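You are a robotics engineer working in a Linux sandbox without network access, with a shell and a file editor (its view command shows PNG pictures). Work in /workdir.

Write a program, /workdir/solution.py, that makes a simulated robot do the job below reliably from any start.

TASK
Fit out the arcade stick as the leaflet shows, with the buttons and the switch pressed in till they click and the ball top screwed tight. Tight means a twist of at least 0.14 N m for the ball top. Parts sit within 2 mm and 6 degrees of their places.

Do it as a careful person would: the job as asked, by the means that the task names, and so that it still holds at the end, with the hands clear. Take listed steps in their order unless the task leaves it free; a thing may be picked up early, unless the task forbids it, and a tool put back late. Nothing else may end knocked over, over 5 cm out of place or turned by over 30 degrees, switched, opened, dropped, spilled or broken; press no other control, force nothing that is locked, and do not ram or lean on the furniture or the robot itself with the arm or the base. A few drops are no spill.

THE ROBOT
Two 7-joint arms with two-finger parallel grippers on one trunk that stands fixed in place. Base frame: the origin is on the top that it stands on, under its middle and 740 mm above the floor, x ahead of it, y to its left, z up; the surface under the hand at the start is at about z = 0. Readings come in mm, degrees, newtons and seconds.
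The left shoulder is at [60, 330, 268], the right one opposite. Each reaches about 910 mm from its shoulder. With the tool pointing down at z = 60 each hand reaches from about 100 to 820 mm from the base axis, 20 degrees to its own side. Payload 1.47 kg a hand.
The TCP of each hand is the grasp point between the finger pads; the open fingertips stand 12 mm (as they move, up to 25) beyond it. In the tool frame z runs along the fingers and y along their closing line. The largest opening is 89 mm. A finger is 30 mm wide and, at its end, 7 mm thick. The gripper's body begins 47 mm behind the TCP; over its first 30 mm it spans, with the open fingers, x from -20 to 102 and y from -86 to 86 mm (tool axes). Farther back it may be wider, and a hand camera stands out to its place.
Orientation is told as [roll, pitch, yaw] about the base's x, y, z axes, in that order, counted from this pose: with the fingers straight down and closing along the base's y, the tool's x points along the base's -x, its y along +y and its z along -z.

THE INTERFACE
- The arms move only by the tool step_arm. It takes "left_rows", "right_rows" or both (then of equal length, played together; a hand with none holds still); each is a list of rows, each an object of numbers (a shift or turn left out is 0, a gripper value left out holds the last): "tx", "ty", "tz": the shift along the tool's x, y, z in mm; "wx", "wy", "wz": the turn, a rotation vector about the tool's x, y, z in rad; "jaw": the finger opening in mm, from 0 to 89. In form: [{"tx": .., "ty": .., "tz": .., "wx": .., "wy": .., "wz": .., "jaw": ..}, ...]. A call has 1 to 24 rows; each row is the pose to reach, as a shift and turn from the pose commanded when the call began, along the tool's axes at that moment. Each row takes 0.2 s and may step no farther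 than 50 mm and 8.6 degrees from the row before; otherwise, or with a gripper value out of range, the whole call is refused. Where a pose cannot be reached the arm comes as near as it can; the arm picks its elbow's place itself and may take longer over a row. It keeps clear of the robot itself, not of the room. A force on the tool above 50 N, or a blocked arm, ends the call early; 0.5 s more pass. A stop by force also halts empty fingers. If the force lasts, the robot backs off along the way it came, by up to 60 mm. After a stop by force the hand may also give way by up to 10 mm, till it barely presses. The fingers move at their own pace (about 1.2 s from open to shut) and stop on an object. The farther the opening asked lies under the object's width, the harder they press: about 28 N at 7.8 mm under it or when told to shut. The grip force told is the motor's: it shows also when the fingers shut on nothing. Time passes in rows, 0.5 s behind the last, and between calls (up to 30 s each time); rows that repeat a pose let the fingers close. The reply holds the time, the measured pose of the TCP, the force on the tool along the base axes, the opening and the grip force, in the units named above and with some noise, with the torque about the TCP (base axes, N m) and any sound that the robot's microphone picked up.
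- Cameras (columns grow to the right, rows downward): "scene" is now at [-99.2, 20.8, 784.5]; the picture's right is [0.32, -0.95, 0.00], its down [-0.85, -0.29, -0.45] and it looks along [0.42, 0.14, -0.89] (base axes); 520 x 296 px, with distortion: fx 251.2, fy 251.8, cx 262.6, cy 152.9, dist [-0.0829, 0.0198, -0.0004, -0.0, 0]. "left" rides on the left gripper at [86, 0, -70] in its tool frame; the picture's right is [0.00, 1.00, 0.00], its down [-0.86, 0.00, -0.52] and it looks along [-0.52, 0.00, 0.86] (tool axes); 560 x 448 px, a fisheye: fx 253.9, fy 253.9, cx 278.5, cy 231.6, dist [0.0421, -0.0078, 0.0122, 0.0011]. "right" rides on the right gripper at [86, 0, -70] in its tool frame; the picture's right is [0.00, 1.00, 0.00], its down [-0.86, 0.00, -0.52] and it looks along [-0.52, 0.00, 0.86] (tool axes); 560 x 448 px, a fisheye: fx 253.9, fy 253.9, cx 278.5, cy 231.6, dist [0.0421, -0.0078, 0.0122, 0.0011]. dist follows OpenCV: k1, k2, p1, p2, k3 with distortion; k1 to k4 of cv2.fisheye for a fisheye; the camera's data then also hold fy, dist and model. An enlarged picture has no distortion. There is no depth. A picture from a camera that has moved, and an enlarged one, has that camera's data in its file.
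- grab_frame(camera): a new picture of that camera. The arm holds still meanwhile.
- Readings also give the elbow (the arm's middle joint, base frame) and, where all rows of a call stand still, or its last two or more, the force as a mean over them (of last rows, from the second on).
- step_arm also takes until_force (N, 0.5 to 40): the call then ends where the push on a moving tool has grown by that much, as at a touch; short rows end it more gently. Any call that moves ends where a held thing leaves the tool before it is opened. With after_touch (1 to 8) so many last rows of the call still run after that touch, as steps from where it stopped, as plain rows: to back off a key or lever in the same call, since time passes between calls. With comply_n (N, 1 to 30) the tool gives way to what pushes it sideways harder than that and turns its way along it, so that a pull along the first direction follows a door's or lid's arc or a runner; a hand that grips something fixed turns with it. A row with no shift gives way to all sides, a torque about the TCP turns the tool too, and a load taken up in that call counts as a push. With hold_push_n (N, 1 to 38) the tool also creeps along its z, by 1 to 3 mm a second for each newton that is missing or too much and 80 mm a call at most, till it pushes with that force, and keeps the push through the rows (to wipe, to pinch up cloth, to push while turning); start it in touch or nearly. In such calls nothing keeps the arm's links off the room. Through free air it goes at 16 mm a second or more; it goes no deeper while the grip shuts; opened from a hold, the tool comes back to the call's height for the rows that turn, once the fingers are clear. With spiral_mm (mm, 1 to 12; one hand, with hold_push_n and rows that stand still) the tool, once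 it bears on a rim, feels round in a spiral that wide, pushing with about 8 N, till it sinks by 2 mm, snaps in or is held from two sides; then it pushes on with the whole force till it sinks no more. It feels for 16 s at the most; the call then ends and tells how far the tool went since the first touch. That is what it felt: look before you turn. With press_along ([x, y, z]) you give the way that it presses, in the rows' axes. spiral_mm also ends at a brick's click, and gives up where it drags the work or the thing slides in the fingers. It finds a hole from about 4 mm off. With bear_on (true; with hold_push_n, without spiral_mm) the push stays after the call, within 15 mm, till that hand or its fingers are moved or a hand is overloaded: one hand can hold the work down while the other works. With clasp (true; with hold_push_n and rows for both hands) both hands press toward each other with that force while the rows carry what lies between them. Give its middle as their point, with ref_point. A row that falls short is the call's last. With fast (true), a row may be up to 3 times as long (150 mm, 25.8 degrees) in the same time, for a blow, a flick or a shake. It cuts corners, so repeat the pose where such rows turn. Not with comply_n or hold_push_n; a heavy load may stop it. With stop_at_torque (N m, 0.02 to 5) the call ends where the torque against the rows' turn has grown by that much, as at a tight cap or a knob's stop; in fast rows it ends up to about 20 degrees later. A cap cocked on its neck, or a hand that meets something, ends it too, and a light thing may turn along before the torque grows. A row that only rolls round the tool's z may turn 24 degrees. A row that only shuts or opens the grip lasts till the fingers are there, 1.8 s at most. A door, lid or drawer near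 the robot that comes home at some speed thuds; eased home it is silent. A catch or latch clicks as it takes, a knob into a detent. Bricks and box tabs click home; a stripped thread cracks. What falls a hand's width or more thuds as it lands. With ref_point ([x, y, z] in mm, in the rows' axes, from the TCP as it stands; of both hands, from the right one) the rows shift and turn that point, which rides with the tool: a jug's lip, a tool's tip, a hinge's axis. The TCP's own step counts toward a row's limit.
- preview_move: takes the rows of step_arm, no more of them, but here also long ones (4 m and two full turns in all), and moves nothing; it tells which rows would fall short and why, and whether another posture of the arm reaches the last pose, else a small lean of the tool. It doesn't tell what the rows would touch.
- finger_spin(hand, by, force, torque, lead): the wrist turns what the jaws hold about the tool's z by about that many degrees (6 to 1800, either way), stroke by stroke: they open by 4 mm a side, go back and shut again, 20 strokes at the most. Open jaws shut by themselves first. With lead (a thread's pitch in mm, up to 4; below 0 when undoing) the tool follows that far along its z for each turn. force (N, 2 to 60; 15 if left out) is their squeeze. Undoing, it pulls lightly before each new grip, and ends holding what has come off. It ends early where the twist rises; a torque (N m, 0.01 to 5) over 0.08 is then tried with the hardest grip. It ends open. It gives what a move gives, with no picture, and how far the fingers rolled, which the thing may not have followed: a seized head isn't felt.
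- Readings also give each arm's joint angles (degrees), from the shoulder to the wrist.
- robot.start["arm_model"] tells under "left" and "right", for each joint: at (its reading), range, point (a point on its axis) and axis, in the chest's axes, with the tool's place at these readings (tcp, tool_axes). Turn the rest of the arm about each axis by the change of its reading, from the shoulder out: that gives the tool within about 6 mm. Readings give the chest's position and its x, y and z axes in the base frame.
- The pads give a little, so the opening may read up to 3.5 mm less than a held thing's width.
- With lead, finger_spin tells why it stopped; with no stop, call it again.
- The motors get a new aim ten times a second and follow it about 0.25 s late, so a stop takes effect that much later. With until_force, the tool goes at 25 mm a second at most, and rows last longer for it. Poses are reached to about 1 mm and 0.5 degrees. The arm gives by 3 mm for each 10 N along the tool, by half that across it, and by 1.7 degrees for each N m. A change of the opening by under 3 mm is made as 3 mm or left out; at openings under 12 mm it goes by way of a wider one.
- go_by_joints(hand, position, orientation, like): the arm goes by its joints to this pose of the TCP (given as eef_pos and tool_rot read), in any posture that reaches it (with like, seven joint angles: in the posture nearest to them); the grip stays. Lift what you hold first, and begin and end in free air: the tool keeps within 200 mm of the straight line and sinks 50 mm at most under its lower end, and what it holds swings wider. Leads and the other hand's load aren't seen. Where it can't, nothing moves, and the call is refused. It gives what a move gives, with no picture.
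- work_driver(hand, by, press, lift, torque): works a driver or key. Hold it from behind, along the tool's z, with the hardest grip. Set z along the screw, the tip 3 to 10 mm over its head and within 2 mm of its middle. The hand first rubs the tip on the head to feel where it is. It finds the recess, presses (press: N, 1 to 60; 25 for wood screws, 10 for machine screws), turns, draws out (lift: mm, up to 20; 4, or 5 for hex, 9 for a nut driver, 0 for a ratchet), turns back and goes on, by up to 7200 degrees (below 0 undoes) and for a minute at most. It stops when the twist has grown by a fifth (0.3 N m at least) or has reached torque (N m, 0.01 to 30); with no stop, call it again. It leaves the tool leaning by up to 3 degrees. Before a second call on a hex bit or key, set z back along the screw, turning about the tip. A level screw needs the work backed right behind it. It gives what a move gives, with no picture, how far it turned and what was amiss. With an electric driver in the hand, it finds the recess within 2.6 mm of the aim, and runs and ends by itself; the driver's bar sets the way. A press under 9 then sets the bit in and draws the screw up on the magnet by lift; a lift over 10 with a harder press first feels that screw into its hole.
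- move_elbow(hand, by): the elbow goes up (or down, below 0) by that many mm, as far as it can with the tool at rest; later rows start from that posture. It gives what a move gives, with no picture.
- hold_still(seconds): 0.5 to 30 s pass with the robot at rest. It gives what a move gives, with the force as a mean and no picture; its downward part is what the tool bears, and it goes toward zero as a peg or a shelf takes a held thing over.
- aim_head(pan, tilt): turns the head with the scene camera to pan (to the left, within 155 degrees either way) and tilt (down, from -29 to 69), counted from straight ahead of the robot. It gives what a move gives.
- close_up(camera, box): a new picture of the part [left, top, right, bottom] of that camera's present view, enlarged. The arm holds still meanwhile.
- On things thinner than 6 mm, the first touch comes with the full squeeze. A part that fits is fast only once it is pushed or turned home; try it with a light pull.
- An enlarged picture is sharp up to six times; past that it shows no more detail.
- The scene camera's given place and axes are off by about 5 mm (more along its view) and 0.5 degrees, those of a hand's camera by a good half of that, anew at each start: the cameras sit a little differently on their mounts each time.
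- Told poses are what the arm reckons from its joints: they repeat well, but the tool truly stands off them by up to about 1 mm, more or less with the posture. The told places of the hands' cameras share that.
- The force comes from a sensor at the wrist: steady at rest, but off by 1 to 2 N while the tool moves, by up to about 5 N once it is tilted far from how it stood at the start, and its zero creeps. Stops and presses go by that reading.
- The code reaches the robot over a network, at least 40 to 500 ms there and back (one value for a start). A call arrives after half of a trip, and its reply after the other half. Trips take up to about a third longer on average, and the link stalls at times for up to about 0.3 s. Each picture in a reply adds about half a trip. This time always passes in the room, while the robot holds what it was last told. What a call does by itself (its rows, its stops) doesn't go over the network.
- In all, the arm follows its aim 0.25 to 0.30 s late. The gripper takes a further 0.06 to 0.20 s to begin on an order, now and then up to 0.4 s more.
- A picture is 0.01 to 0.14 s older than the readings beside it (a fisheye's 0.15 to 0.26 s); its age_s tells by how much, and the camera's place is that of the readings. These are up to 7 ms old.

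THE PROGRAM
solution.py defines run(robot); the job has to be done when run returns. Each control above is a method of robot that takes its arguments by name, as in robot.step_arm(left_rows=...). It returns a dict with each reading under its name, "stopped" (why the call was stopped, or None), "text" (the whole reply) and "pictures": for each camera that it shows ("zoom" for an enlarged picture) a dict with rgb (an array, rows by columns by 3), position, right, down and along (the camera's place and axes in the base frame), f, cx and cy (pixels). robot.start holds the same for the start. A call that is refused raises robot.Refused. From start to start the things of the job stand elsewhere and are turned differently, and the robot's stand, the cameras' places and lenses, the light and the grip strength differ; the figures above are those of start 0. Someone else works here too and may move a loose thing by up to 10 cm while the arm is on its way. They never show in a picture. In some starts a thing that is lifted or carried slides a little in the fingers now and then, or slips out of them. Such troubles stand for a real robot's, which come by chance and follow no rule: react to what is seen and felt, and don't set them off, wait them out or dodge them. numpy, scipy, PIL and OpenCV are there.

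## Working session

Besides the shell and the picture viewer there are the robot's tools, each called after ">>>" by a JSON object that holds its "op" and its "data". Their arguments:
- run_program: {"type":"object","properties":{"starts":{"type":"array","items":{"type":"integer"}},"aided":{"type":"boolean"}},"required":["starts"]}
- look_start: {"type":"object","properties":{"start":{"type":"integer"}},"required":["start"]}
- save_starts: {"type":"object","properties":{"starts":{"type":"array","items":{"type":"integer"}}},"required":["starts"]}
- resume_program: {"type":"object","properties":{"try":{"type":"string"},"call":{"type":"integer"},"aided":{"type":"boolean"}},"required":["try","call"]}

Start 0 reads:
t: 0.0
left_eef_pos: [371.3, 275.7, 326.0]
left_tool_rot: [0.1, 0.1, 0.0]
left_contact_force: [0.0, 0.0, 0.0]
left_ft_torque: [0.0, 0.0, 0.0]
left_grip_width: 88.8
left_grip_force: 0.1
left_joint angles: [79.3, -52.4, -43.2, 127.2, -33.0, 95.5, -133.9]
left_elbow: [56.0, 542.1, 477.1]
right_eef_pos: [382.9, -81.0, 346.2]
right_tool_rot: [0.0, 0.0, 0.0]
right_contact_force: [0.0, 0.0, 0.0]
right_ft_torque: [0.0, 0.0, 0.0]
right_grip_width: 88.8
right_grip_force: 0.0
right_joint angles: [43.7, -13.7, -5.3, 111.8, -1.2, 81.8, -141.2]
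right_elbow: [50.2, -346.0, 565.1]
chest position: [-0.2, 0.1, 268.0]
chest axes: [[1.0, 0.0, 0.0], [0.0, 1.0, 0.0], [0.0, 0.0, 1.0]]
head pan, tilt: [18.9, 63.4]
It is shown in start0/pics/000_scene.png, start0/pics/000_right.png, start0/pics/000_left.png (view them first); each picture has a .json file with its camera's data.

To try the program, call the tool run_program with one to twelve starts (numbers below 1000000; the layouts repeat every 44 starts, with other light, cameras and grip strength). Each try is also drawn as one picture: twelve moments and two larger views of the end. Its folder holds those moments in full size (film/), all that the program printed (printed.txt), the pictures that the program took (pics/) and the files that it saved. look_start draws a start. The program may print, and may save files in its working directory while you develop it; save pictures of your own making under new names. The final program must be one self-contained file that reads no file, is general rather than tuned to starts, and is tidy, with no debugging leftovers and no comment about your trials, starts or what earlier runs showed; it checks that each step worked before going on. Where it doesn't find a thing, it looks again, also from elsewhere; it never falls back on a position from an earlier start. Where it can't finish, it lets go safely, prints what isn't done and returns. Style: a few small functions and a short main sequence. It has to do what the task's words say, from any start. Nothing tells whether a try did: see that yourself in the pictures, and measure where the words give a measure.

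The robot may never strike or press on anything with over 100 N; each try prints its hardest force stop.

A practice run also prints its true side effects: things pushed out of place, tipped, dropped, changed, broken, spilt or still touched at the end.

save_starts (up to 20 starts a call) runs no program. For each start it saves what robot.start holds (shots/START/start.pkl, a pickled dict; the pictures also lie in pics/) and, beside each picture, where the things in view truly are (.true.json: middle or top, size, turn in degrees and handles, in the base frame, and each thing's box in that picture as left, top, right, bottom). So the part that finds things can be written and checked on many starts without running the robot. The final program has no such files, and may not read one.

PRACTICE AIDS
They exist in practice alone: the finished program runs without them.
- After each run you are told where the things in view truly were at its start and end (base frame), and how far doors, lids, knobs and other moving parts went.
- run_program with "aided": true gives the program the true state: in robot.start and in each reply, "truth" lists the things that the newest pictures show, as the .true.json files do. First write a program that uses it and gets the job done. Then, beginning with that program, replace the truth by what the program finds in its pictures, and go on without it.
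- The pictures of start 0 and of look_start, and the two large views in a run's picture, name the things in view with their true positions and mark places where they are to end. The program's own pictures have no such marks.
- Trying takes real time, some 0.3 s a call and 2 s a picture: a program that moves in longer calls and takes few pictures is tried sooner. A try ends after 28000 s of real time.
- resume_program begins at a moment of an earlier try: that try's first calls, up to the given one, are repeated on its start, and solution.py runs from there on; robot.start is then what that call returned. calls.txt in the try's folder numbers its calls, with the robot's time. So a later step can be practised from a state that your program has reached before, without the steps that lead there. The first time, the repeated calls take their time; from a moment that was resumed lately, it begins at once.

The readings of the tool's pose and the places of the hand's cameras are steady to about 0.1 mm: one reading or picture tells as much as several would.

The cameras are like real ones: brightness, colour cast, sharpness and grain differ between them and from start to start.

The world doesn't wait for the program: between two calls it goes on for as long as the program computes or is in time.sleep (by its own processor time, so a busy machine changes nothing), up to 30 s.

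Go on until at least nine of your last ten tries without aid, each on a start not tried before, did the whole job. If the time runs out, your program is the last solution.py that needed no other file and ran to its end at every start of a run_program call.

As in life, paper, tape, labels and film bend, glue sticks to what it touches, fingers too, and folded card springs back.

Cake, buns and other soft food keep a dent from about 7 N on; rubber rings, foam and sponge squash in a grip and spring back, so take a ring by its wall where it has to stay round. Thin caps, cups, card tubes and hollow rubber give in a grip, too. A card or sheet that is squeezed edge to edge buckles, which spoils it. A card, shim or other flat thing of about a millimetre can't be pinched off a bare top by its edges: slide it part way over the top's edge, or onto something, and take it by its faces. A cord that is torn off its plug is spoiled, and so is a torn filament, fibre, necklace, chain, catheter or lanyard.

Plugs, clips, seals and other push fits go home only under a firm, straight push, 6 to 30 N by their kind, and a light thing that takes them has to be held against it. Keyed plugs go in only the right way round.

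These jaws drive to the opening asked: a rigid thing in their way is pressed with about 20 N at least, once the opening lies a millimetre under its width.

```bash
cd /workdir; ls -laR . | head -50; for f in start0/pics/*.json; do echo $f; cat $f; echo; done; nproc; free -g; python3 -c "import cv2, scipy, numpy; print(cv2.__version__, scipy.__version__, numpy.__version__)"; pip list 2>/dev/null
```

```text
.:
total 16
drwxr-xr-x  4 agent agent 4096 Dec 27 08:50 .
drwxr-xr-x 22 root  root  4096 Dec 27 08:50 ..
drwxr-xr-x  2 agent agent 4096 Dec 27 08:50 pics
drwxr-xr-x  3 agent agent 4096 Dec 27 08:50 start0

./pics:
total 8
drwxr-xr-x 2 agent agent 4096 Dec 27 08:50 .
drwxr-xr-x 4 agent agent 4096 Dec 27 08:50 ..

./start0:
total 12
drwxr-xr-x 3 agent agent 4096 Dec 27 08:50 .
drwxr-xr-x 4 agent agent 4096 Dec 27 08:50 ..
drwxr-xr-x 2 agent agent 4096 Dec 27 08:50 pics

./start0/pics:
total 1024
drwxr-xr-x 2 agent agent   4096 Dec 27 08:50 .
drwxr-xr-x 3 agent agent   4096 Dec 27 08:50 ..
-rw-r--r-- 1 agent agent    268 Jan  1  1970 000_left.json
-rw-r--r-- 1 agent agent 381152 Jan  1  1970 000_left.png
-rw-r--r-- 1 agent agent    270 Jan  1  1970 000_right.json
-rw-r--r-- 1 agent agent 372592 Jan  1  1970 000_right.png
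-rw-r--r-- 1 agent agent    270 Jan  1  1970 000_scene.json
-rw-r--r-- 1 agent agent 266433 Jan  1  1970 000_scene.png
start0/pics/000_left.json
{"position": [286.1, 275.0, 396.9], "right": [0.0002, 1.0, 0.0014], "down": [0.8574, -0.0009, 0.5148], "along": [0.5148, 0.0011, -0.8574], "f": 253.9, "cx": 278.5, "cy": 231.6, "fy": 253.9, "dist": [0.0421, -0.0078, 0.0122, 0.0011], "model": "fisheye", "age_s": 0.227}
start0/pics/000_right.json
{"position": [296.2, -80.5, 417.1], "right": [0.0007, 1.0, -0.0004], "down": [0.8562, -0.0004, 0.5166], "along": [0.5166, -0.0007, -0.8562], "f": 253.9, "cx": 278.5, "cy": 231.6, "fy": 253.9, "dist": [0.0421, -0.0078, 0.0122, 0.0011], "model": "fisheye", "age_s": 0.238}
start0/pics/000_scene.json
{"position": [-99.2, 20.8, 784.5], "right": [0.3231, -0.9463, 0.0], "down": [-0.8463, -0.289, -0.4475], "along": [0.4235, 0.1446, -0.8943], "f": 251.2, "cx": 262.6, "cy": 152.9, "fy": 251.8, "dist": [-0.0829, 0.0198, -0.0004, -0.0, 0], "model": "radial", "age_s": 0.029}
2
               total        used        free      shared  buff/cache   available
Mem:               3           0           3           0           0           3
Swap:              0           0           0
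4.12.0 1.16.1 2.3.5
```

View /workdir/start0/pics/000_scene.png

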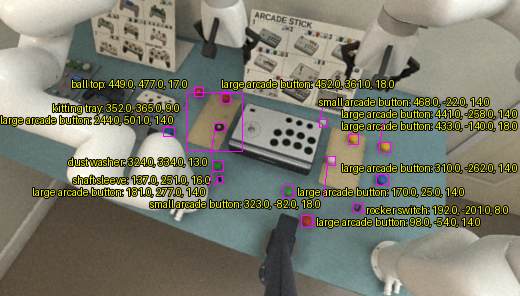

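View /workdir/start0/pics/000_right.png

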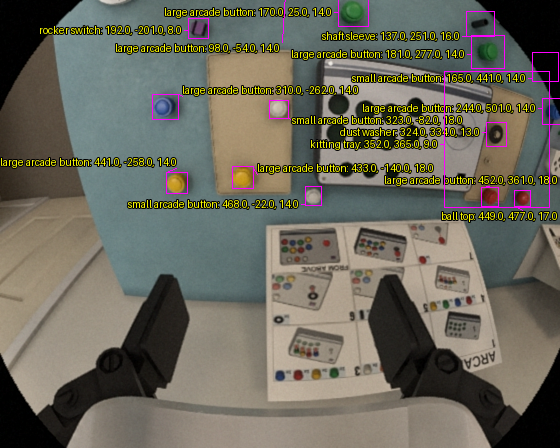

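View /workdir/start0/pics/000_left.png

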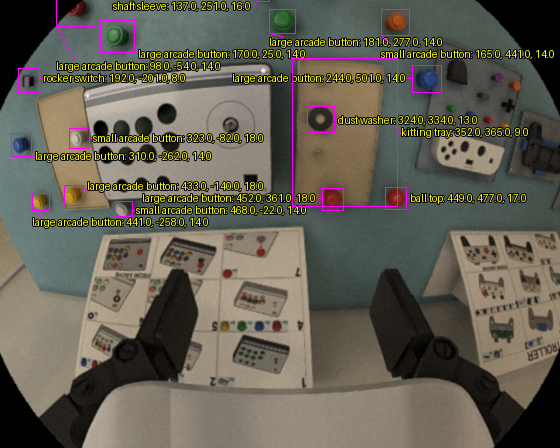

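>>> {"op": "save_starts", "data": {"starts": [0,1,2,3,4,5,6,7,8,9,10,11,12,13,14,15,16,17,18,19]}}

```text
shots/0: start.pkl, pics/000_scene.true.json, pics/000_right.true.json, pics/000_left.true.json
shots/1: start.pkl, pics/000_scene.true.json, pics/000_right.true.json, pics/000_left.true.json
shots/2: start.pkl, pics/000_scene.true.json, pics/000_right.true.json, pics/000_left.true.json
shots/3: start.pkl, pics/000_scene.true.json, pics/000_right.true.json, pics/000_left.true.json
shots/4: start.pkl, pics/000_scene.true.json, pics/000_right.true.json, pics/000_left.true.json
shots/5: start.pkl, pics/000_scene.true.json, pics/000_right.true.json, pics/000_left.true.json
shots/6: start.pkl, pics/000_scene.true.json, pics/000_right.true.json, pics/000_left.true.json
shots/7: start.pkl, pics/000_scene.true.json, pics/000_right.true.json, pics/000_left.true.json
shots/8: start.pkl, pics/000_scene.true.json, pics/000_right.true.json, pics/000_left.true.json
shots/9: start.pkl, pics/000_scene.true.json, pics/000_right.true.json, pics/000_left.true.json
shots/10: start.pkl, pics/000_scene.true.json, pics/000_right.true.json, pics/000_left.true.json
shots/11: start.pkl, pics/000_scene.true.json, pics/000_right.true.json, pics/000_left.true.json
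shots/12: start.pkl, pics/000_scene.true.json, pics/000_right.true.json, pics/000_left.true.json
shots/13: start.pkl, pics/000_scene.true.json, pics/000_right.true.json, pics/000_left.true.json
shots/14: start.pkl, pics/000_scene.true.json, pics/000_right.true.json, pics/000_left.true.json
shots/15: start.pkl, pics/000_scene.true.json, pics/000_right.true.json, pics/000_left.true.json
shots/16: start.pkl, pics/000_scene.true.json, pics/000_right.true.json, pics/000_left.true.json
shots/17: start.pkl, pics/000_scene.true.json, pics/000_right.true.json, pics/000_left.true.json
shots/18: start.pkl, pics/000_scene.true.json, pics/000_right.true.json, pics/000_left.true.json
shots/19: start.pkl, pics/000_scene.true.json, pics/000_right.true.json, pics/000_left.true.json
```

>>> {"op": "look_start", "data": {"start": 1}}

```text
t: 0.0
left_eef_pos: [372.2, 120.5, 332.2]
left_tool_rot: [0.1, 0.0, 0.1]
left_contact_force: [0.0, 0.0, 0.0]
left_ft_torque: [0.0, 0.0, 0.0]
left_grip_width: 89.0
left_grip_force: 0.0
left_joint angles: [43.4, -20.1, -7.8, 119.7, -2.7, 80.3, -143.5]
left_elbow: [27.1, 371.0, 561.0]
right_eef_pos: [381.3, -262.8, 296.6]
right_tool_rot: [0.1, -0.1, 0.0]
right_contact_force: [0.0, 0.0, 0.0]
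right_ft_torque: [0.0, 0.0, 0.0]
right_grip_width: 89.0
right_grip_force: 0.0
right_joint angles: [61.8, -39.7, -37.2, 132.1, -23.0, 81.9, -145.1]
right_elbow: [14.9, -482.2, 520.0]
chest position: [-0.0, 0.1, 268.1]
chest axes: [[1.0, 0.0004, 0.0], [-0.0004, 1.0, 0.0], [0.0, 0.0, 1.0]]
head pan, tilt: [-2.5, 67.6]
pictures: runs/002_start1/pics/000_scene.png, runs/002_start1/pics/000_right.png, runs/002_start1/pics/000_left.png
```

```bash
cd /workdir; ls -R shots/0 runs; cat shots/0/pics/000_scene.true.json; echo; python3 -c "
import pickle
d=pickle.load(open('shots/0/start.pkl','rb'))
for k,v in d.items():
    if k=='pictures':
        for c,p in v.items(): print(c,{a:(b.shape if hasattr(b,'shape') and b.ndim==3 else b) for a,b in p.items()})
    else: print(k,repr(v))
"
```

```text
runs:
002_start1

runs/002_start1:
pics

runs/002_start1/pics:
000_left.json
000_left.png
000_right.json
000_right.png
000_scene.json
000_scene.png

shots/0:
pics
start.pkl

shots/0/pics:
000_left.json
000_left.png
000_left.true.json
000_right.json
000_right.png
000_right.true.json
000_scene.json
000_scene.png
000_scene.true.json
{"time_s": 0.0, "things": [{"name": "shaft sleeve", "centre": [137.0, 251.0, 16.0], "size": [13.0, 13.0, 31.0], "yaw": 10.0, "tilt": 0, "foot_top_z": [0.0, 31.0], "box": [217, 176, 222, 183]}, {"name": "dust washer", "centre": [324.0, 334.0, 13.0], "size": [38.0, 36.0, 2.0], "yaw": 90.0, "tilt": 0, "foot_top_z": [12.0, 14.0], "box": [214, 123, 225, 131]}, {"name": "large arcade button", "centre": [310.0, -262.0, 14.0], "size": [33.0, 33.0, 27.0], "yaw": 159.0, "tilt": 0, "foot_top_z": [0.0, 27.0], "box": [376, 174, 388, 185]}, {"name": "large arcade button", "centre": [452.0, 361.0, 18.0], "size": [33.0, 33.0, 27.0], "yaw": 167.0, "tilt": 0, "foot_top_z": [4.0,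 31.0], "box": [221, 93, 230, 103]}, {"name": "large arcade button", "centre": [433.0, -140.0, 18.0], "size": [33.0, 33.0, 27.0], "yaw": 94.0, "tilt": 0, "foot_top_z": [4.0, 31.0], "box": [348, 134, 358, 144]}, {"name": "large arcade button", "centre": [181.0, 277.0, 14.0], "size": [33.0, 33.0, 27.0], "yaw": -160.0, "tilt": 0, "foot_top_z": [0.0, 27.0], "box": [212, 160, 223, 171]}, {"name": "large arcade button", "centre": [441.0, -258.0, 14.0], "size": [33.0, 33.0, 27.0], "yaw": -13.0, "tilt": 0, "foot_top_z": [0.0, 27.0], "box": [379, 142, 390, 152]}, {"name": "large arcade button", "centre": [170.0, 25.0, 14.0], "size": [33.0, 33.0, 27.0], "yaw": -151.0, "tilt": 0, "foot_top_z": [0.0, 27.0], "box": [283, 185, 293, 197]}, {"name": "large arcade button", "centre": [244.0, 501.0, 14.0], "size": [33.0, 33.0, 27.0], "yaw": -7.0, "tilt": 0, "foot_top_z": [0.0, 27.0], "box": [163, 127, 174, 136]}, {"name": "large arcade button", "centre": [98.0, -54.0, 14.0], "size": [33.0, 33.0, 27.0], "yaw": 94.0, "tilt": 0, "foot_top_z": [0.0, 27.0], "box": [301, 215, 312, 227]}, {"name": "small arcade button", "centre": [468.0, -22.0, 14.0], "size": [27.0, 27.0, 27.0], "yaw": 166.0, "tilt": 0, "foot_top_z": [0.0, 27.0], "box": [319, 119, 326, 127]}, {"name": "small arcade button", "centre": [165.0, 441.0, 14.0], "size": [27.0, 27.0, 27.0], "yaw": 120.0, "tilt": 0, "foot_top_z": [0.0, 27.0]}, {"name": "small arcade button", "centre": [323.0, -82.0, 18.0], "size": [27.0, 27.0, 27.0], "yaw": 75.0, "tilt": 0, "foot_top_z": [4.0, 31.0], "box": [327, 156, 335, 165]}, {"name": "rocker switch", "centre": [192.0, -201.0, 8.0], "size": [22.0, 16.0, 22.0], "yaw": -18.0, "tilt": 84, "foot_top_z": [-2.0, 17.0], "box": [353, 203, 362, 212]}, {"name": "ball top", "centre": [449.0, 477.0, 17.0], "size":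 [35.0, 35.0, 33.0], "yaw": -143.0, "tilt": 0, "foot_top_z": [0.0, 33.0], "box": [194, 87, 203, 96]}, {"name": "kitting tray", "centre": [352.0, 365.0, 9.0], "size": [130.0, 236.0, 18.0], "yaw": -90.0, "tilt": 0, "foot_top_z": [0.0, 18.0], "box": [186, 92, 242, 151]}]}
stopped None
text 't: 0.0\nleft_eef_pos: [371.3, 275.7, 326.0]\nleft_tool_rot: [0.1, 0.1, 0.0]\nleft_contact_force: [0.0, 0.0, 0.0]\nleft_ft_torque: [0.0, 0.0, 0.0]\nleft_grip_width: 88.8\nleft_grip_force: 0.1\nleft_joint angles: [79.3, -52.4, -43.2, 127.2, -33.0, 95.5, -133.9]\nleft_elbow: [56.0, 542.1, 477.1]\nright_eef_pos: [382.9, -81.0, 346.2]\nright_tool_rot: [0.0, 0.0, 0.0]\nright_contact_force: [0.0, 0.0, 0.0]\nright_ft_torque: [0.0, 0.0, 0.0]\nright_grip_width: 88.8\nright_grip_force: 0.0\nright_joint angles: [43.7, -13.7, -5.3, 111.8, -1.2, 81.8, -141.2]\nright_elbow: [50.2, -346.0, 565.1]\nchest position: [-0.2, 0.1, 268.0]\nchest axes: [[1.0, 0.0, 0.0], [0.0, 1.0, 0.0], [0.0, 0.0, 1.0]]\nhead pan, tilt: [18.9, 63.4]'
t 0.0
left_eef_pos [371.3, 275.7, 326.0]
left_tool_rot [0.1, 0.1, 0.0]
left_contact_force [0.0, 0.0, 0.0]
left_ft_torque [0.0, 0.0, 0.0]
left_grip_width 88.8
left_grip_force 0.1
left_joint angles [79.3, -52.4, -43.2, 127.2, -33.0, 95.5, -133.9]
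left_elbow [56.0, 542.1, 477.1]
right_eef_pos [382.9, -81.0, 346.2]
right_tool_rot [0.0, 0.0, 0.0]
right_contact_force [0.0, 0.0, 0.0]
right_ft_torque [0.0, 0.0, 0.0]
right_grip_width 88.8
right_grip_force 0.0
right_joint angles [43.7, -13.7, -5.3, 111.8, -1.2, 81.8, -141.2]
right_elbow [50.2, -346.0, 565.1]
chest position [-0.2, 0.1, 268.0]
chest axes [[1.0, 0.0, 0.0], [0.0, 1.0, 0.0], [0.0, 0.0, 1.0]]
head pan, tilt [18.9, 63.4]
scene {'position': array([-99.2,  20.8, 784.5]), 'right': array([ 0.3231, -0.9463,  0.    ]), 'down': array([-0.8463, -0.289 , -0.4475]), 'along': array([ 0.4235,  0.1446, -0.8943]), 'f': 251.2, 'cx': 262.6, 'cy': 152.9, 'fy': 251.8, 'dist': array([-0.0829,  0.0198, -0.0004, -0.    ,  0.    ]), 'model': 'radial', 'age_s': 0.029, 'rgb': (296, 520, 3)}
right {'position': array([296.2, -80.5, 417.1]), 'right': array([ 7.e-04,  1.e+00, -4.e-04]), 'down': array([ 8.562e-01, -4.000e-04,  5.166e-01]), 'along': array([ 5.166e-01, -7.000e-04, -8.562e-01]), 'f': 253.9, 'cx': 278.5, 'cy': 231.6, 'fy': 253.9, 'dist': array([ 0.0421, -0.0078,  0.0122,  0.0011]), 'model': 'fisheye', 'age_s': 0.238, 'rgb': (448, 560, 3)}
left {'position': array([286.1, 275. , 396.9]), 'right': array([2.0e-04, 1.0e+00, 1.4e-03]), 'down': array([ 0.8574, -0.0009,  0.5148]), 'along': array([ 0.5148,  0.0011, -0.8574]), 'f': 253.9, 'cx': 278.5, 'cy': 231.6, 'fy': 253.9, 'dist': array([ 0.0421, -0.0078,  0.0122,  0.0011]), 'model': 'fisheye', 'age_s': 0.227, 'rgb': (448, 560, 3)}
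arm_model {'left': {'at': [79.26, -52.43, -43.19, 127.17, -32.97, 95.45, -133.92], 'range': [[-175.0, 175.0], [-116.0, 118.0], [-175.0, 175.0], [-3.0, 181.0], [-175.0, 175.0], [-95.0, 178.0], [-175.0, 175.0]], 'point': [[60.0, 330.0, 0.0], [60.0, 330.0, 0.0], [16.7, 558.2, 178.7], [56.4, 541.9, 209.0], [319.3, 330.0, 305.3], [319.3, 330.0, 305.3], [371.8, 275.5, 208.0]], 'axis': [[0.0, 0.0, -1.0], [0.9825, 0.1863, 0.0], [0.1477, -0.7787, -0.6098], [0.6385, 0.5459, -0.5425], [-0.6911, 0.7169, -0.092], [0.72, 0.694, -0.0007], [0.0026, -0.0016, 1.0]], 'slides': [False, False, False, False, False, False, False], 'tcp': [371.4, 275.7, 58.2], 'tool_axes': [[-1.0, -0.0004, 0.0026], [-0.0004, 1.0, 0.0016], [-0.0026, 0.0016, -1.0]]}, 'right': {'at': [43.71, -13.71, -5.28, 111.84, -1.24, 81.83, -141.23], 'range': [[-175.0, 175.0], [-116.0, 118.0], [-175.0, 175.0], [-3.0, 181.0], [-175.0, 175.0], [-95.0, 178.0], [-175.0, 175.0]], 'point': [[60.0, -330.0, 0.0], [60.0, -330.0, 0.0], [9.8, -378.0, 284.7], [49.9, -346.4, 297.1], [323.9, -128.6, 325.0], [323.9, -128.6, 325.0], [383.1, -81.0, 228.0]], 'axis': [[0.0, 0.0, 1.0], [-0.691, 0.7228, 0.0], [-0.1713, -0.1638, 0.9715], [-0.6235, 0.7815, 0.0218], [0.7718, 0.6197, -0.1423], [-0.626, 0.7798, 0.0003], [-0.0004, 0.0001, -1.0]], 'slides': [False, False, False, False, False, False, False], 'tcp': [383.0, -81.0, 78.2], 'tool_axes': [[-1.0, 0.0001, 0.0004], [0.0001, 1.0, 0.0001], [-0.0004, 0.0001, -1.0]]}}
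```

View /workdir/runs/002_start1/pics/000_scene.png

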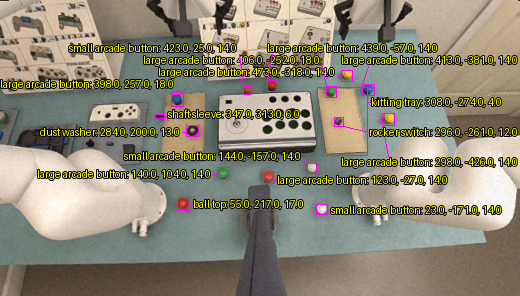

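```bash
cd /workdir; python3 -c "
import json,glob
for s in range(20):
    seen={}
    for c in ['scene','left','right']:
        for t in json.load(open(f'shots/{s}/pics/000_{c}.true.json'))['things']:
            seen[(t['name'],tuple(t['centre']))]=t
    print('--',s)
    for k,t in sorted(seen.items()):
        if s<3 or 'button' not in t['name'] or t['tilt']>1: print('  ',{a:b for a,b in t.items() if a!='box'})
"
cat > solution.py <<'E'
def run(robot):
    print(robot.start.get('truth'))
    r = robot.close_up(camera='scene', box=[240, 0, 370, 110])
    print(r['text'])
    r = robot.close_up(camera='scene', box=[230, 90, 330, 180])
    r = robot.close_up(camera='right', box=[260, 215, 500, 410])
    print(r['text'])
    print({k:v for k,v in r['pictures']['zoom'].items() if k!='rgb'}, r['pictures']['zoom']['rgb'].shape)
    r = robot.close_up(camera='right', box=[260, 215, 350, 290])
    r = robot.close_up(camera='left', box=[80, 50, 290, 220])
E
```

```text
-- 0
   {'name': 'ball top', 'centre': [449.0, 477.0, 17.0], 'size': [35.0, 35.0, 33.0], 'yaw': -143.0, 'tilt': 0, 'foot_top_z': [0.0, 33.0]}
   {'name': 'dust washer', 'centre': [324.0, 334.0, 13.0], 'size': [38.0, 36.0, 2.0], 'yaw': 90.0, 'tilt': 0, 'foot_top_z': [12.0, 14.0]}
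   {'name': 'kitting tray', 'centre': [352.0, 365.0, 9.0], 'size': [130.0, 236.0, 18.0], 'yaw': -90.0, 'tilt': 0, 'foot_top_z': [0.0, 18.0]}
   {'name': 'large arcade button', 'centre': [98.0, -54.0, 14.0], 'size': [33.0, 33.0, 27.0], 'yaw': 94.0, 'tilt': 0, 'foot_top_z': [0.0, 27.0]}
   {'name': 'large arcade button', 'centre': [170.0, 25.0, 14.0], 'size': [33.0, 33.0, 27.0], 'yaw': -151.0, 'tilt': 0, 'foot_top_z': [0.0, 27.0]}
   {'name': 'large arcade button', 'centre': [181.0, 277.0, 14.0], 'size': [33.0, 33.0, 27.0], 'yaw': -160.0, 'tilt': 0, 'foot_top_z': [0.0, 27.0]}
   {'name': 'large arcade button', 'centre': [244.0, 501.0, 14.0], 'size': [33.0, 33.0, 27.0], 'yaw': -7.0, 'tilt': 0, 'foot_top_z': [0.0, 27.0]}
   {'name': 'large arcade button', 'centre': [310.0, -262.0, 14.0], 'size': [33.0, 33.0, 27.0], 'yaw': 159.0, 'tilt': 0, 'foot_top_z': [0.0, 27.0]}
   {'name': 'large arcade button', 'centre': [433.0, -140.0, 18.0], 'size': [33.0, 33.0, 27.0], 'yaw': 94.0, 'tilt': 0, 'foot_top_z': [4.0, 31.0]}
   {'name': 'large arcade button', 'centre': [441.0, -258.0, 14.0], 'size': [33.0, 33.0, 27.0], 'yaw': -13.0, 'tilt': 0, 'foot_top_z': [0.0, 27.0]}
   {'name': 'large arcade button', 'centre': [452.0, 361.0, 18.0], 'size': [33.0, 33.0, 27.0], 'yaw': 167.0, 'tilt': 0, 'foot_top_z': [4.0, 31.0]}
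   {'name': 'rocker switch', 'centre': [192.0, -201.0, 8.0], 'size': [22.0, 16.0, 22.0], 'yaw': -18.0, 'tilt': 84, 'foot_top_z': [-2.0, 17.0]}
   {'name': 'shaft sleeve', 'centre': [137.0, 251.0, 16.0], 'size': [13.0, 13.0, 31.0], 'yaw': 10.0, 'tilt': 0, 'foot_top_z': [0.0, 31.0]}
   {'name': 'small arcade button', 'centre': [165.0, 441.0, 14.0], 'size': [27.0, 27.0, 27.0], 'yaw': 120.0, 'tilt': 0, 'foot_top_z': [0.0, 27.0]}
   {'name': 'small arcade button', 'centre': [323.0, -82.0, 18.0], 'size': [27.0, 27.0, 27.0], 'yaw': 75.0, 'tilt': 0, 'foot_top_z': [4.0, 31.0]}
   {'name': 'small arcade button', 'centre': [468.0, -22.0, 14.0], 'size': [27.0, 27.0, 27.0], 'yaw': 166.0, 'tilt': 0, 'foot_top_z': [0.0, 27.0]}
-- 1
   {'name': 'ball top', 'centre': [55.0, 217.0, 17.0], 'size': [35.0, 35.0, 33.0], 'yaw': -180.0, 'tilt': 0, 'foot_top_z': [0.0, 33.0]}
   {'name': 'dust washer', 'centre': [284.0, 200.0, 13.0], 'size': [38.0, 36.0, 2.0], 'yaw': 91.0, 'tilt': 0, 'foot_top_z': [12.0, 14.0]}
   {'name': 'kitting tray', 'centre': [308.0, -274.0, 4.0], 'size': [130.0, 236.0, 7.0], 'yaw': -90.0, 'tilt': 0, 'foot_top_z': [0.0, 7.0]}
   {'name': 'large arcade button', 'centre': [123.0, -27.0, 14.0], 'size': [33.0, 33.0, 27.0], 'yaw': 138.0, 'tilt': 0, 'foot_top_z': [0.0, 27.0]}
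   {'name': 'large arcade button', 'centre': [140.0, 104.0, 14.0], 'size': [33.0, 33.0, 27.0], 'yaw': 118.0, 'tilt': 0, 'foot_top_z': [0.0, 27.0]}
   {'name': 'large arcade button', 'centre': [298.0, -426.0, 14.0], 'size': [33.0, 33.0, 27.0], 'yaw': 45.0, 'tilt': 0, 'foot_top_z': [0.0, 27.0]}
   {'name': 'large arcade button', 'centre': [398.0, 257.0, 18.0], 'size': [33.0, 33.0, 27.0], 'yaw': -65.0, 'tilt': 0, 'foot_top_z': [4.0, 31.0]}
   {'name': 'large arcade button', 'centre': [406.0, -252.0, 18.0], 'size': [33.0, 33.0, 27.0], 'yaw': 20.0, 'tilt': 0, 'foot_top_z': [4.0, 31.0]}
   {'name': 'large arcade button', 'centre': [413.0, -381.0, 14.0], 'size': [33.0, 33.0, 27.0], 'yaw': -104.0, 'tilt': 0, 'foot_top_z': [0.0, 27.0]}
   {'name': 'large arcade button', 'centre': [439.0, -57.0, 14.0], 'size': [33.0, 33.0, 27.0], 'yaw': 172.0, 'tilt': 0, 'foot_top_z': [0.0, 27.0]}
   {'name': 'large arcade button', 'centre': [473.0, -318.0, 14.0], 'size': [33.0, 33.0, 27.0], 'yaw': 0.0, 'tilt': 0, 'foot_top_z': [0.0, 27.0]}
   {'name': 'rocker switch', 'centre': [296.0, -261.0, 12.0], 'size': [22.0, 16.0, 22.0], 'yaw': -43.0, 'tilt': 84, 'foot_top_z': [2.0, 21.0]}
   {'name': 'shaft sleeve', 'centre': [347.0, 313.0, 6.0], 'size': [13.0, 13.0, 31.0], 'yaw': 0.0, 'tilt': 90, 'foot_top_z': [-2.0, 14.0]}
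   {'name': 'small arcade button', 'centre': [23.0, -171.0, 14.0], 'size': [27.0, 27.0, 27.0], 'yaw': -43.0, 'tilt': 0, 'foot_top_z': [0.0, 27.0]}
   {'name': 'small arcade button', 'centre': [144.0, -157.0, 14.0], 'size': [27.0, 27.0, 27.0], 'yaw': 87.0, 'tilt': 0, 'foot_top_z': [0.0, 27.0]}
   {'name': 'small arcade button', 'centre': [423.0, 25.0, 14.0], 'size': [27.0, 27.0, 27.0], 'yaw': -50.0, 'tilt': 0, 'foot_top_z': [0.0, 27.0]}
-- 2
   {'name': 'arcade stick case', 'centre': [340.0, -80.0, 46.0], 'size': [290.0, 190.0, 92.0], 'yaw': -90.0, 'tilt': 0, 'foot_top_z': [0.0, 92.0]}
   {'name': 'ball top', 'centre': [136.0, 229.0, 17.0], 'size': [35.0, 35.0, 33.0], 'yaw': -130.0, 'tilt': 0, 'foot_top_z': [0.0, 33.0]}
   {'name': 'dust washer', 'centre': [324.0, 134.0, 13.0], 'size': [38.0, 36.0, 2.0], 'yaw': 90.0, 'tilt': 0, 'foot_top_z': [12.0, 14.0]}
   {'name': 'large arcade button', 'centre': [87.0, 143.0, 14.0], 'size': [33.0, 33.0, 27.0], 'yaw': -163.0, 'tilt': 0, 'foot_top_z': [0.0, 27.0]}
   {'name': 'large arcade button', 'centre': [152.0, 14.0, 14.0], 'size': [33.0, 33.0, 27.0], 'yaw': -140.0, 'tilt': 0, 'foot_top_z': [0.0, 27.0]}
   {'name': 'large arcade button', 'centre': [189.0, -384.0, 14.0], 'size': [33.0, 33.0, 27.0], 'yaw': -149.0, 'tilt': 0, 'foot_top_z': [0.0, 27.0]}
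   {'name': 'large arcade button', 'centre': [355.0, 265.0, 14.0], 'size': [33.0, 33.0, 27.0], 'yaw': 101.0, 'tilt': 0, 'foot_top_z': [0.0, 27.0]}
   {'name': 'large arcade button', 'centre': [392.0, -461.0, 14.0], 'size': [33.0, 33.0, 27.0], 'yaw': -172.0, 'tilt': 0, 'foot_top_z': [0.0, 27.0]}
   {'name': 'large arcade button', 'centre': [428.0, -334.0, 18.0], 'size': [33.0, 33.0, 27.0], 'yaw': 38.0, 'tilt': 0, 'foot_top_z': [4.0, 31.0]}
   {'name': 'large arcade button', 'centre': [474.0, -215.0, 14.0], 'size': [33.0, 33.0, 27.0], 'yaw': 24.0, 'tilt': 0, 'foot_top_z': [0.0, 27.0]}
   {'name': 'large arcade button', 'centre': [583.0, -356.0, 14.0], 'size': [33.0, 33.0, 27.0], 'yaw': -155.0, 'tilt': 0, 'foot_top_z': [0.0, 27.0]}
   {'name': 'rocker switch', 'centre': [277.0, -445.0, 8.0], 'size': [22.0, 16.0, 22.0], 'yaw': 157.0, 'tilt': 84, 'foot_top_z': [-2.0, 17.0]}
   {'name': 'shaft sleeve', 'centre': [459.0, -129.0, 16.0], 'size': [13.0, 13.0, 31.0], 'yaw': 70.0, 'tilt': 0, 'foot_top_z': [0.0, 31.0]}
   {'name': 'small arcade button', 'centre': [329.0, -366.0, 18.0], 'size': [27.0, 27.0, 27.0], 'yaw': 136.0, 'tilt': 0, 'foot_top_z': [4.0, 31.0]}
   {'name': 'small arcade button', 'centre': [508.0, -439.0, 14.0], 'size': [27.0, 27.0, 27.0], 'yaw': -167.0, 'tilt': 0, 'foot_top_z': [0.0, 27.0]}
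   {'name': 'small arcade button', 'centre': [547.0, 167.0, 14.0], 'size': [27.0, 27.0, 27.0], 'yaw': 27.0, 'tilt': 0, 'foot_top_z': [0.0, 27.0]}
-- 3
   {'name': 'ball top', 'centre': [504.0, 198.0, 17.0], 'size': [35.0, 35.0, 33.0], 'yaw': 110.0, 'tilt': 0, 'foot_top_z': [0.0, 33.0]}
   {'name': 'dust washer', 'centre': [308.0, 128.0, 13.0], 'size': [38.0, 36.0, 2.0], 'yaw': 90.0, 'tilt': 0, 'foot_top_z': [12.0, 14.0]}
   {'name': 'leaflet', 'centre': [624.0, -73.0, 133.0], 'size': [420.0, 193.0, 265.0], 'yaw': -89.0, 'tilt': 0, 'foot_top_z': [0.0, 265.0]}
   {'name': 'rocker switch', 'centre': [292.0, -334.0, 12.0], 'size': [22.0, 16.0, 22.0], 'yaw': 78.0, 'tilt': 84, 'foot_top_z': [2.0, 21.0]}
   {'name': 'shaft sleeve', 'centre': [246.0, 167.0, 20.0], 'size': [13.0, 13.0, 31.0], 'yaw': 11.0, 'tilt': 0, 'foot_top_z': [4.0, 35.0]}
-- 4
   {'name': 'ball top', 'centre': [179.0, 286.0, 24.0], 'size': [35.0, 35.0, 33.0], 'yaw': 10.0, 'tilt': 0, 'foot_top_z': [7.0, 40.0]}
   {'name': 'dust washer', 'centre': [270.0, 243.0, 13.0], 'size': [38.0, 36.0, 2.0], 'yaw': 93.0, 'tilt': 0, 'foot_top_z': [12.0, 14.0]}
   {'name': 'large arcade button', 'centre': [310.0, 333.0, 21.0], 'size': [33.0, 33.0, 27.0], 'yaw': -47.0, 'tilt': 77, 'foot_top_z': [-1.0, 43.0]}
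   {'name': 'leaflet', 'centre': [628.0, 47.0, 133.0], 'size': [420.0, 193.0, 265.0], 'yaw': -91.0, 'tilt': 0, 'foot_top_z': [0.0, 265.0]}
   {'name': 'rocker switch', 'centre': [95.0, -209.0, 8.0], 'size': [22.0, 16.0, 22.0], 'yaw': 136.0, 'tilt': 84, 'foot_top_z': [-2.0, 17.0]}
   {'name': 'shaft sleeve', 'centre': [293.0, 382.0, 16.0], 'size': [13.0, 13.0, 31.0], 'yaw': 94.0, 'tilt': 0, 'foot_top_z': [0.0, 31.0]}
-- 5
   {'name': 'ball top', 'centre': [168.0, 277.0, 17.0], 'size': [35.0, 35.0, 33.0], 'yaw': -59.0, 'tilt': 0, 'foot_top_z': [0.0, 33.0]}
   {'name': 'dust washer', 'centre': [324.0, 234.0, 13.0], 'size': [38.0, 36.0, 2.0], 'yaw': 90.0, 'tilt': 0, 'foot_top_z': [12.0, 14.0]}
   {'name': 'kitting tray', 'centre': [352.0, 265.0, 9.0], 'size': [130.0, 236.0, 18.0], 'yaw': -90.0, 'tilt': 0, 'foot_top_z': [0.0, 18.0]}
   {'name': 'rocker switch', 'centre': [482.0, -59.0, 8.0], 'size': [22.0, 16.0, 22.0], 'yaw': -33.0, 'tilt': 84, 'foot_top_z': [-2.0, 17.0]}
   {'name': 'shaft sleeve', 'centre': [536.0, 285.0, 16.0], 'size': [13.0, 13.0, 31.0], 'yaw': -77.0, 'tilt': 0, 'foot_top_z': [0.0, 31.0]}
   {'name': 'small arcade button', 'centre': [419.0, -285.0, 18.0], 'size': [27.0, 27.0, 27.0], 'yaw': 144.0, 'tilt': 4, 'foot_top_z': [3.0, 33.0]}
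-- 6
   {'name': 'ball top', 'centre': [180.0, 468.0, 17.0], 'size': [35.0, 35.0, 33.0], 'yaw': 56.0, 'tilt': 0, 'foot_top_z': [0.0, 33.0]}
   {'name': 'dust washer', 'centre': [224.0, 334.0, 13.0], 'size': [38.0, 36.0, 2.0], 'yaw': 90.0, 'tilt': 0, 'foot_top_z': [12.0, 14.0]}
   {'name': 'leaflet', 'centre': [519.0, 120.0, 133.0], 'size': [420.0, 193.0, 265.0], 'yaw': -90.0, 'tilt': 0, 'foot_top_z': [0.0, 265.0]}
   {'name': 'rocker switch', 'centre': [34.0, -192.0, 8.0], 'size': [22.0, 16.0, 22.0], 'yaw': 101.0, 'tilt': 84, 'foot_top_z': [-2.0, 17.0]}
   {'name': 'shaft sleeve', 'centre': [410.0, 354.0, 16.0], 'size': [13.0, 13.0, 31.0], 'yaw': 91.0, 'tilt': 0, 'foot_top_z': [0.0, 31.0]}
-- 7
   {'name': 'ball top', 'centre': [557.0, 354.0, 17.0], 'size': [35.0, 35.0, 33.0], 'yaw': 74.0, 'tilt': 0, 'foot_top_z': [0.0, 33.0]}
   {'name': 'dust washer', 'centre': [324.0, 234.0, 13.0], 'size': [38.0, 36.0, 2.0], 'yaw': 90.0, 'tilt': 0, 'foot_top_z': [12.0, 14.0]}
   {'name': 'kitting tray', 'centre': [382.0, -212.0, 4.0], 'size': [130.0, 236.0, 7.0], 'yaw': -88.0, 'tilt': 0, 'foot_top_z': [0.0, 7.0]}
   {'name': 'rocker switch', 'centre': [380.0, -325.0, 8.0], 'size': [22.0, 16.0, 22.0], 'yaw': -22.0, 'tilt': 84, 'foot_top_z': [-2.0, 17.0]}
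   {'name': 'shaft sleeve', 'centre': [618.0, 275.0, 16.0], 'size': [13.0, 13.0, 31.0], 'yaw': 157.0, 'tilt': 0, 'foot_top_z': [0.0, 31.0]}
-- 8
   {'name': 'ball top', 'centre': [136.0, 512.0, 17.0], 'size': [35.0, 35.0, 33.0], 'yaw': -111.0, 'tilt': 0, 'foot_top_z': [0.0, 33.0]}
   {'name': 'dust washer', 'centre': [324.0, 434.0, 13.0], 'size': [38.0, 36.0, 2.0], 'yaw': 90.0, 'tilt': 0, 'foot_top_z': [12.0, 14.0]}
   {'name': 'purple thumb cap', 'centre': [263.0, 732.0, 13.0], 'size': [18.0, 18.0, 18.0], 'yaw': -90.0, 'tilt': 0, 'foot_top_z': [4.0, 22.0]}
   {'name': 'rocker switch', 'centre': [92.0, 154.0, 8.0], 'size': [22.0, 16.0, 22.0], 'yaw': 8.0, 'tilt': 84, 'foot_top_z': [-2.0, 17.0]}
   {'name': 'shaft sleeve', 'centre': [240.0, 550.0, 16.0], 'size': [13.0, 13.0, 31.0], 'yaw': -132.0, 'tilt': 0, 'foot_top_z': [0.0, 31.0]}
-- 9
   {'name': 'ball top', 'centre': [475.0, 110.0, 17.0], 'size': [35.0, 35.0, 33.0], 'yaw': -149.0, 'tilt': 0, 'foot_top_z': [0.0, 33.0]}
   {'name': 'dust washer', 'centre': [344.0, 224.0, 13.0], 'size': [38.0, 36.0, 2.0], 'yaw': 88.0, 'tilt': 0, 'foot_top_z': [12.0, 14.0]}
   {'name': 'kitting tray', 'centre': [352.0, -225.0, 4.0], 'size': [130.0, 236.0, 7.0], 'yaw': -90.0, 'tilt': 0, 'foot_top_z': [0.0, 7.0]}
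   {'name': 'rocker switch', 'centre': [149.0, 11.0, 8.0], 'size': [22.0, 16.0, 22.0], 'yaw': 82.0, 'tilt': 84, 'foot_top_z': [-2.0, 17.0]}
   {'name': 'shaft sleeve', 'centre': [645.0, 251.0, 16.0], 'size': [13.0, 13.0, 31.0], 'yaw': 178.0, 'tilt': 0, 'foot_top_z': [0.0, 31.0]}
-- 10
   {'name': 'ball top', 'centre': [183.0, 266.0, 21.0], 'size': [35.0, 35.0, 33.0], 'yaw': -122.0, 'tilt': 0, 'foot_top_z': [4.0, 37.0]}
   {'name': 'dust washer', 'centre': [257.0, 251.0, 13.0], 'size': [38.0, 36.0, 2.0], 'yaw': 90.0, 'tilt': 0, 'foot_top_z': [12.0, 14.0]}
   {'name': 'leaflet', 'centre': [573.0, -37.0, 133.0], 'size': [420.0, 193.0, 265.0], 'yaw': -87.0, 'tilt': 0, 'foot_top_z': [0.0, 265.0]}
   {'name': 'rocker switch', 'centre': [420.0, 68.0, 8.0], 'size': [22.0, 16.0, 22.0], 'yaw': 4.0, 'tilt': 84, 'foot_top_z': [-2.0, 17.0]}
   {'name': 'shaft sleeve', 'centre': [439.0, 205.0, 16.0], 'size': [13.0, 13.0, 31.0], 'yaw': -46.0, 'tilt': 0, 'foot_top_z': [0.0, 31.0]}
-- 11
   {'name': 'arcade stick case', 'centre': [340.0, 120.0, 46.0], 'size': [290.0, 190.0, 92.0], 'yaw': -90.0, 'tilt': 0, 'foot_top_z': [0.0, 92.0]}
   {'name': 'ball top', 'centre': [406.0, 455.0, 17.0], 'size': [35.0, 35.0, 33.0], 'yaw': 96.0, 'tilt': 0, 'foot_top_z': [0.0, 33.0]}
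   {'name': 'dust washer', 'centre': [304.0, 333.0, 13.0], 'size': [38.0, 36.0, 2.0], 'yaw': 89.0, 'tilt': 0, 'foot_top_z': [12.0, 14.0]}
   {'name': 'large arcade button', 'centre': [356.0, -78.0, 18.0], 'size': [33.0, 33.0, 27.0], 'yaw': -125.0, 'tilt': 3, 'foot_top_z': [3.0, 33.0]}
   {'name': 'rocker switch', 'centre': [162.0, 143.0, 8.0], 'size': [22.0, 16.0, 22.0], 'yaw': 113.0, 'tilt': 84, 'foot_top_z': [-2.0, 17.0]}
   {'name': 'shaft sleeve', 'centre': [486.0, 176.0, 16.0], 'size': [13.0, 13.0, 31.0], 'yaw': -125.0, 'tilt': 0, 'foot_top_z': [0.0, 31.0]}
-- 12
   {'name': 'ball top', 'centre': [253.0, 350.0, 17.0], 'size': [35.0, 35.0, 33.0], 'yaw': -13.0, 'tilt': 0, 'foot_top_z': [0.0, 33.0]}
   {'name': 'dust washer', 'centre': [301.0, 216.0, 13.0], 'size': [38.0, 36.0, 2.0], 'yaw': 91.0, 'tilt': 0, 'foot_top_z': [12.0, 14.0]}
   {'name': 'leaflet', 'centre': [575.0, 8.0, 133.0], 'size': [420.0, 193.0, 265.0], 'yaw': -90.0, 'tilt': 0, 'foot_top_z': [0.0, 265.0]}
   {'name': 'rocker switch', 'centre': [304.0, -232.0, 12.0], 'size': [22.0, 16.0, 22.0], 'yaw': 6.0, 'tilt': 84, 'foot_top_z': [2.0, 21.0]}
   {'name': 'shaft sleeve', 'centre': [428.0, 169.0, 6.0], 'size': [13.0, 13.0, 31.0], 'yaw': -169.0, 'tilt': 90, 'foot_top_z': [-2.0, 14.0]}
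   {'name': 'small arcade button', 'centre': [274.0, -275.0, 18.0], 'size': [27.0, 27.0, 27.0], 'yaw': 136.0, 'tilt': 4, 'foot_top_z': [3.0, 33.0]}
-- 13
   {'name': 'ball top', 'centre': [307.0, 413.0, 17.0], 'size': [35.0, 35.0, 33.0], 'yaw': -149.0, 'tilt': 0, 'foot_top_z': [0.0, 33.0]}
   {'name': 'dust washer', 'centre': [324.0, 284.0, 13.0], 'size': [38.0, 36.0, 2.0], 'yaw': 90.0, 'tilt': 0, 'foot_top_z': [12.0, 14.0]}
   {'name': 'kitting tray', 'centre': [352.0, -175.0, 4.0], 'size': [130.0, 236.0, 7.0], 'yaw': -90.0, 'tilt': 0, 'foot_top_z': [0.0, 7.0]}
   {'name': 'large arcade button', 'centre': [347.0, -256.0, 16.0], 'size': [33.0, 33.0, 27.0], 'yaw': -178.0, 'tilt': 12, 'foot_top_z': [-1.0, 33.0]}
   {'name': 'rocker switch', 'centre': [169.0, -170.0, 8.0], 'size': [22.0, 16.0, 22.0], 'yaw': -103.0, 'tilt': 84, 'foot_top_z': [-2.0, 17.0]}
   {'name': 'shaft sleeve', 'centre': [181.0, 344.0, 16.0], 'size': [13.0, 13.0, 31.0], 'yaw': 133.0, 'tilt': 0, 'foot_top_z': [0.0, 31.0]}
-- 14
   {'name': 'ball top', 'centre': [553.0, 280.0, 17.0], 'size': [35.0, 35.0, 33.0], 'yaw': 142.0, 'tilt': 0, 'foot_top_z': [0.0, 33.0]}
   {'name': 'dust washer', 'centre': [324.0, 234.0, 13.0], 'size': [38.0, 36.0, 2.0], 'yaw': 90.0, 'tilt': 0, 'foot_top_z': [12.0, 14.0]}
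   {'name': 'leaflet', 'centre': [612.0, -30.0, 133.0], 'size': [420.0, 193.0, 265.0], 'yaw': -89.0, 'tilt': 0, 'foot_top_z': [0.0, 265.0]}
   {'name': 'rocker switch', 'centre': [250.0, -212.0, 13.0], 'size': [22.0, 16.0, 22.0], 'yaw': 46.0, 'tilt': 96, 'foot_top_z': [4.0, 22.0]}
   {'name': 'shaft sleeve', 'centre': [464.0, 174.0, 16.0], 'size': [13.0, 13.0, 31.0], 'yaw': 1.0, 'tilt': 0, 'foot_top_z': [0.0, 31.0]}
-- 15
   {'name': 'arcade stick case', 'centre': [340.0, 20.0, 46.0], 'size': [290.0, 190.0, 92.0], 'yaw': -90.0, 'tilt': 0, 'foot_top_z': [0.0, 92.0]}
   {'name': 'ball top', 'centre': [519.0, 300.0, 17.0], 'size': [35.0, 35.0, 33.0], 'yaw': 154.0, 'tilt': 0, 'foot_top_z': [0.0, 33.0]}
   {'name': 'dust washer', 'centre': [315.0, 241.0, 13.0], 'size': [38.0, 36.0, 2.0], 'yaw': 91.0, 'tilt': 0, 'foot_top_z': [12.0, 14.0]}
   {'name': 'rocker switch', 'centre': [291.0, -206.0, 12.0], 'size': [22.0, 16.0, 22.0], 'yaw': -76.0, 'tilt': 84, 'foot_top_z': [2.0, 21.0]}
   {'name': 'shaft sleeve', 'centre': [213.0, 197.0, 6.0], 'size': [13.0, 13.0, 31.0], 'yaw': -64.0, 'tilt': 90, 'foot_top_z': [-2.0, 14.0]}
-- 16
   {'name': 'ball top', 'centre': [224.0, 344.0, 17.0], 'size': [35.0, 35.0, 33.0], 'yaw': 174.0, 'tilt': 127, 'foot_top_z': [-10.0, 44.0]}
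   {'name': 'dust washer', 'centre': [303.0, 180.0, 13.0], 'size': [38.0, 36.0, 2.0], 'yaw': 89.0, 'tilt': 0, 'foot_top_z': [12.0, 14.0]}
   {'name': 'leaflet', 'centre': [574.0, -81.0, 133.0], 'size': [420.0, 193.0, 265.0], 'yaw': -88.0, 'tilt': 0, 'foot_top_z': [0.0, 265.0]}
   {'name': 'rocker switch', 'centre': [233.0, -366.0, 8.0], 'size': [22.0, 16.0, 22.0], 'yaw': -45.0, 'tilt': 84, 'foot_top_z': [-2.0, 17.0]}
   {'name': 'shaft sleeve', 'centre': [244.0, 166.0, 10.0], 'size': [13.0, 13.0, 31.0], 'yaw': -88.0, 'tilt': 90, 'foot_top_z': [2.0, 18.0]}
   {'name': 'small arcade button', 'centre': [392.0, -282.0, 18.0], 'size': [27.0, 27.0, 27.0], 'yaw': 16.0, 'tilt': 4, 'foot_top_z': [3.0, 33.0]}
-- 17
   {'name': 'ball top', 'centre': [43.0, 148.0, 17.0], 'size': [35.0, 35.0, 33.0], 'yaw': 4.0, 'tilt': 0, 'foot_top_z': [0.0, 33.0]}
   {'name': 'dust washer', 'centre': [224.0, 234.0, 13.0], 'size': [38.0, 36.0, 2.0], 'yaw': 90.0, 'tilt': 0, 'foot_top_z': [12.0, 14.0]}
   {'name': 'leaflet', 'centre': [535.0, -10.0, 133.0], 'size': [420.0, 193.0, 265.0], 'yaw': -90.0, 'tilt': 0, 'foot_top_z': [0.0, 265.0]}
   {'name': 'rocker switch', 'centre': [100.0, -93.0, 8.0], 'size': [22.0, 16.0, 22.0], 'yaw': 128.0, 'tilt': 84, 'foot_top_z': [-2.0, 17.0]}
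   {'name': 'shaft sleeve', 'centre': [197.0, 329.0, 23.0], 'size': [13.0, 13.0, 31.0], 'yaw': 77.0, 'tilt': 0, 'foot_top_z': [7.0, 38.0]}
-- 18
   {'name': 'ball top', 'centre': [248.0, 273.0, 17.0], 'size': [35.0, 35.0, 33.0], 'yaw': -90.0, 'tilt': 0, 'foot_top_z': [0.0, 33.0]}
   {'name': 'dust washer', 'centre': [324.0, 134.0, 13.0], 'size': [38.0, 36.0, 2.0], 'yaw': 90.0, 'tilt': 0, 'foot_top_z': [12.0, 14.0]}
   {'name': 'leaflet', 'centre': [628.0, -64.0, 133.0], 'size': [420.0, 193.0, 265.0], 'yaw': -92.0, 'tilt': 0, 'foot_top_z': [0.0, 265.0]}
   {'name': 'rocker switch', 'centre': [388.0, -346.0, 12.0], 'size': [22.0, 16.0, 22.0], 'yaw': 171.0, 'tilt': 84, 'foot_top_z': [2.0, 21.0]}
   {'name': 'shaft sleeve', 'centre': [208.0, 130.0, 16.0], 'size': [13.0, 13.0, 31.0], 'yaw': -177.0, 'tilt': 0, 'foot_top_z': [0.0, 31.0]}
-- 19
   {'name': 'ball top', 'centre': [438.0, 393.0, 17.0], 'size': [35.0, 35.0, 33.0], 'yaw': -168.0, 'tilt': 103, 'foot_top_z': [-11.0, 45.0]}
   {'name': 'dust washer', 'centre': [343.0, 226.0, 13.0], 'size': [38.0, 36.0, 2.0], 'yaw': 86.0, 'tilt': 0, 'foot_top_z': [12.0, 14.0]}
   {'name': 'kitting tray', 'centre': [360.0, -216.0, 4.0], 'size': [130.0, 236.0, 7.0], 'yaw': -88.0, 'tilt': 0, 'foot_top_z': [0.0, 7.0]}
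   {'name': 'rocker switch', 'centre': [409.0, -338.0, 8.0], 'size': [22.0, 16.0, 22.0], 'yaw': -96.0, 'tilt': 84, 'foot_top_z': [-2.0, 17.0]}
   {'name': 'shaft sleeve', 'centre': [530.0, 311.0, 16.0], 'size': [13.0, 13.0, 31.0], 'yaw': 137.0, 'tilt': 0, 'foot_top_z': [0.0, 31.0]}
```

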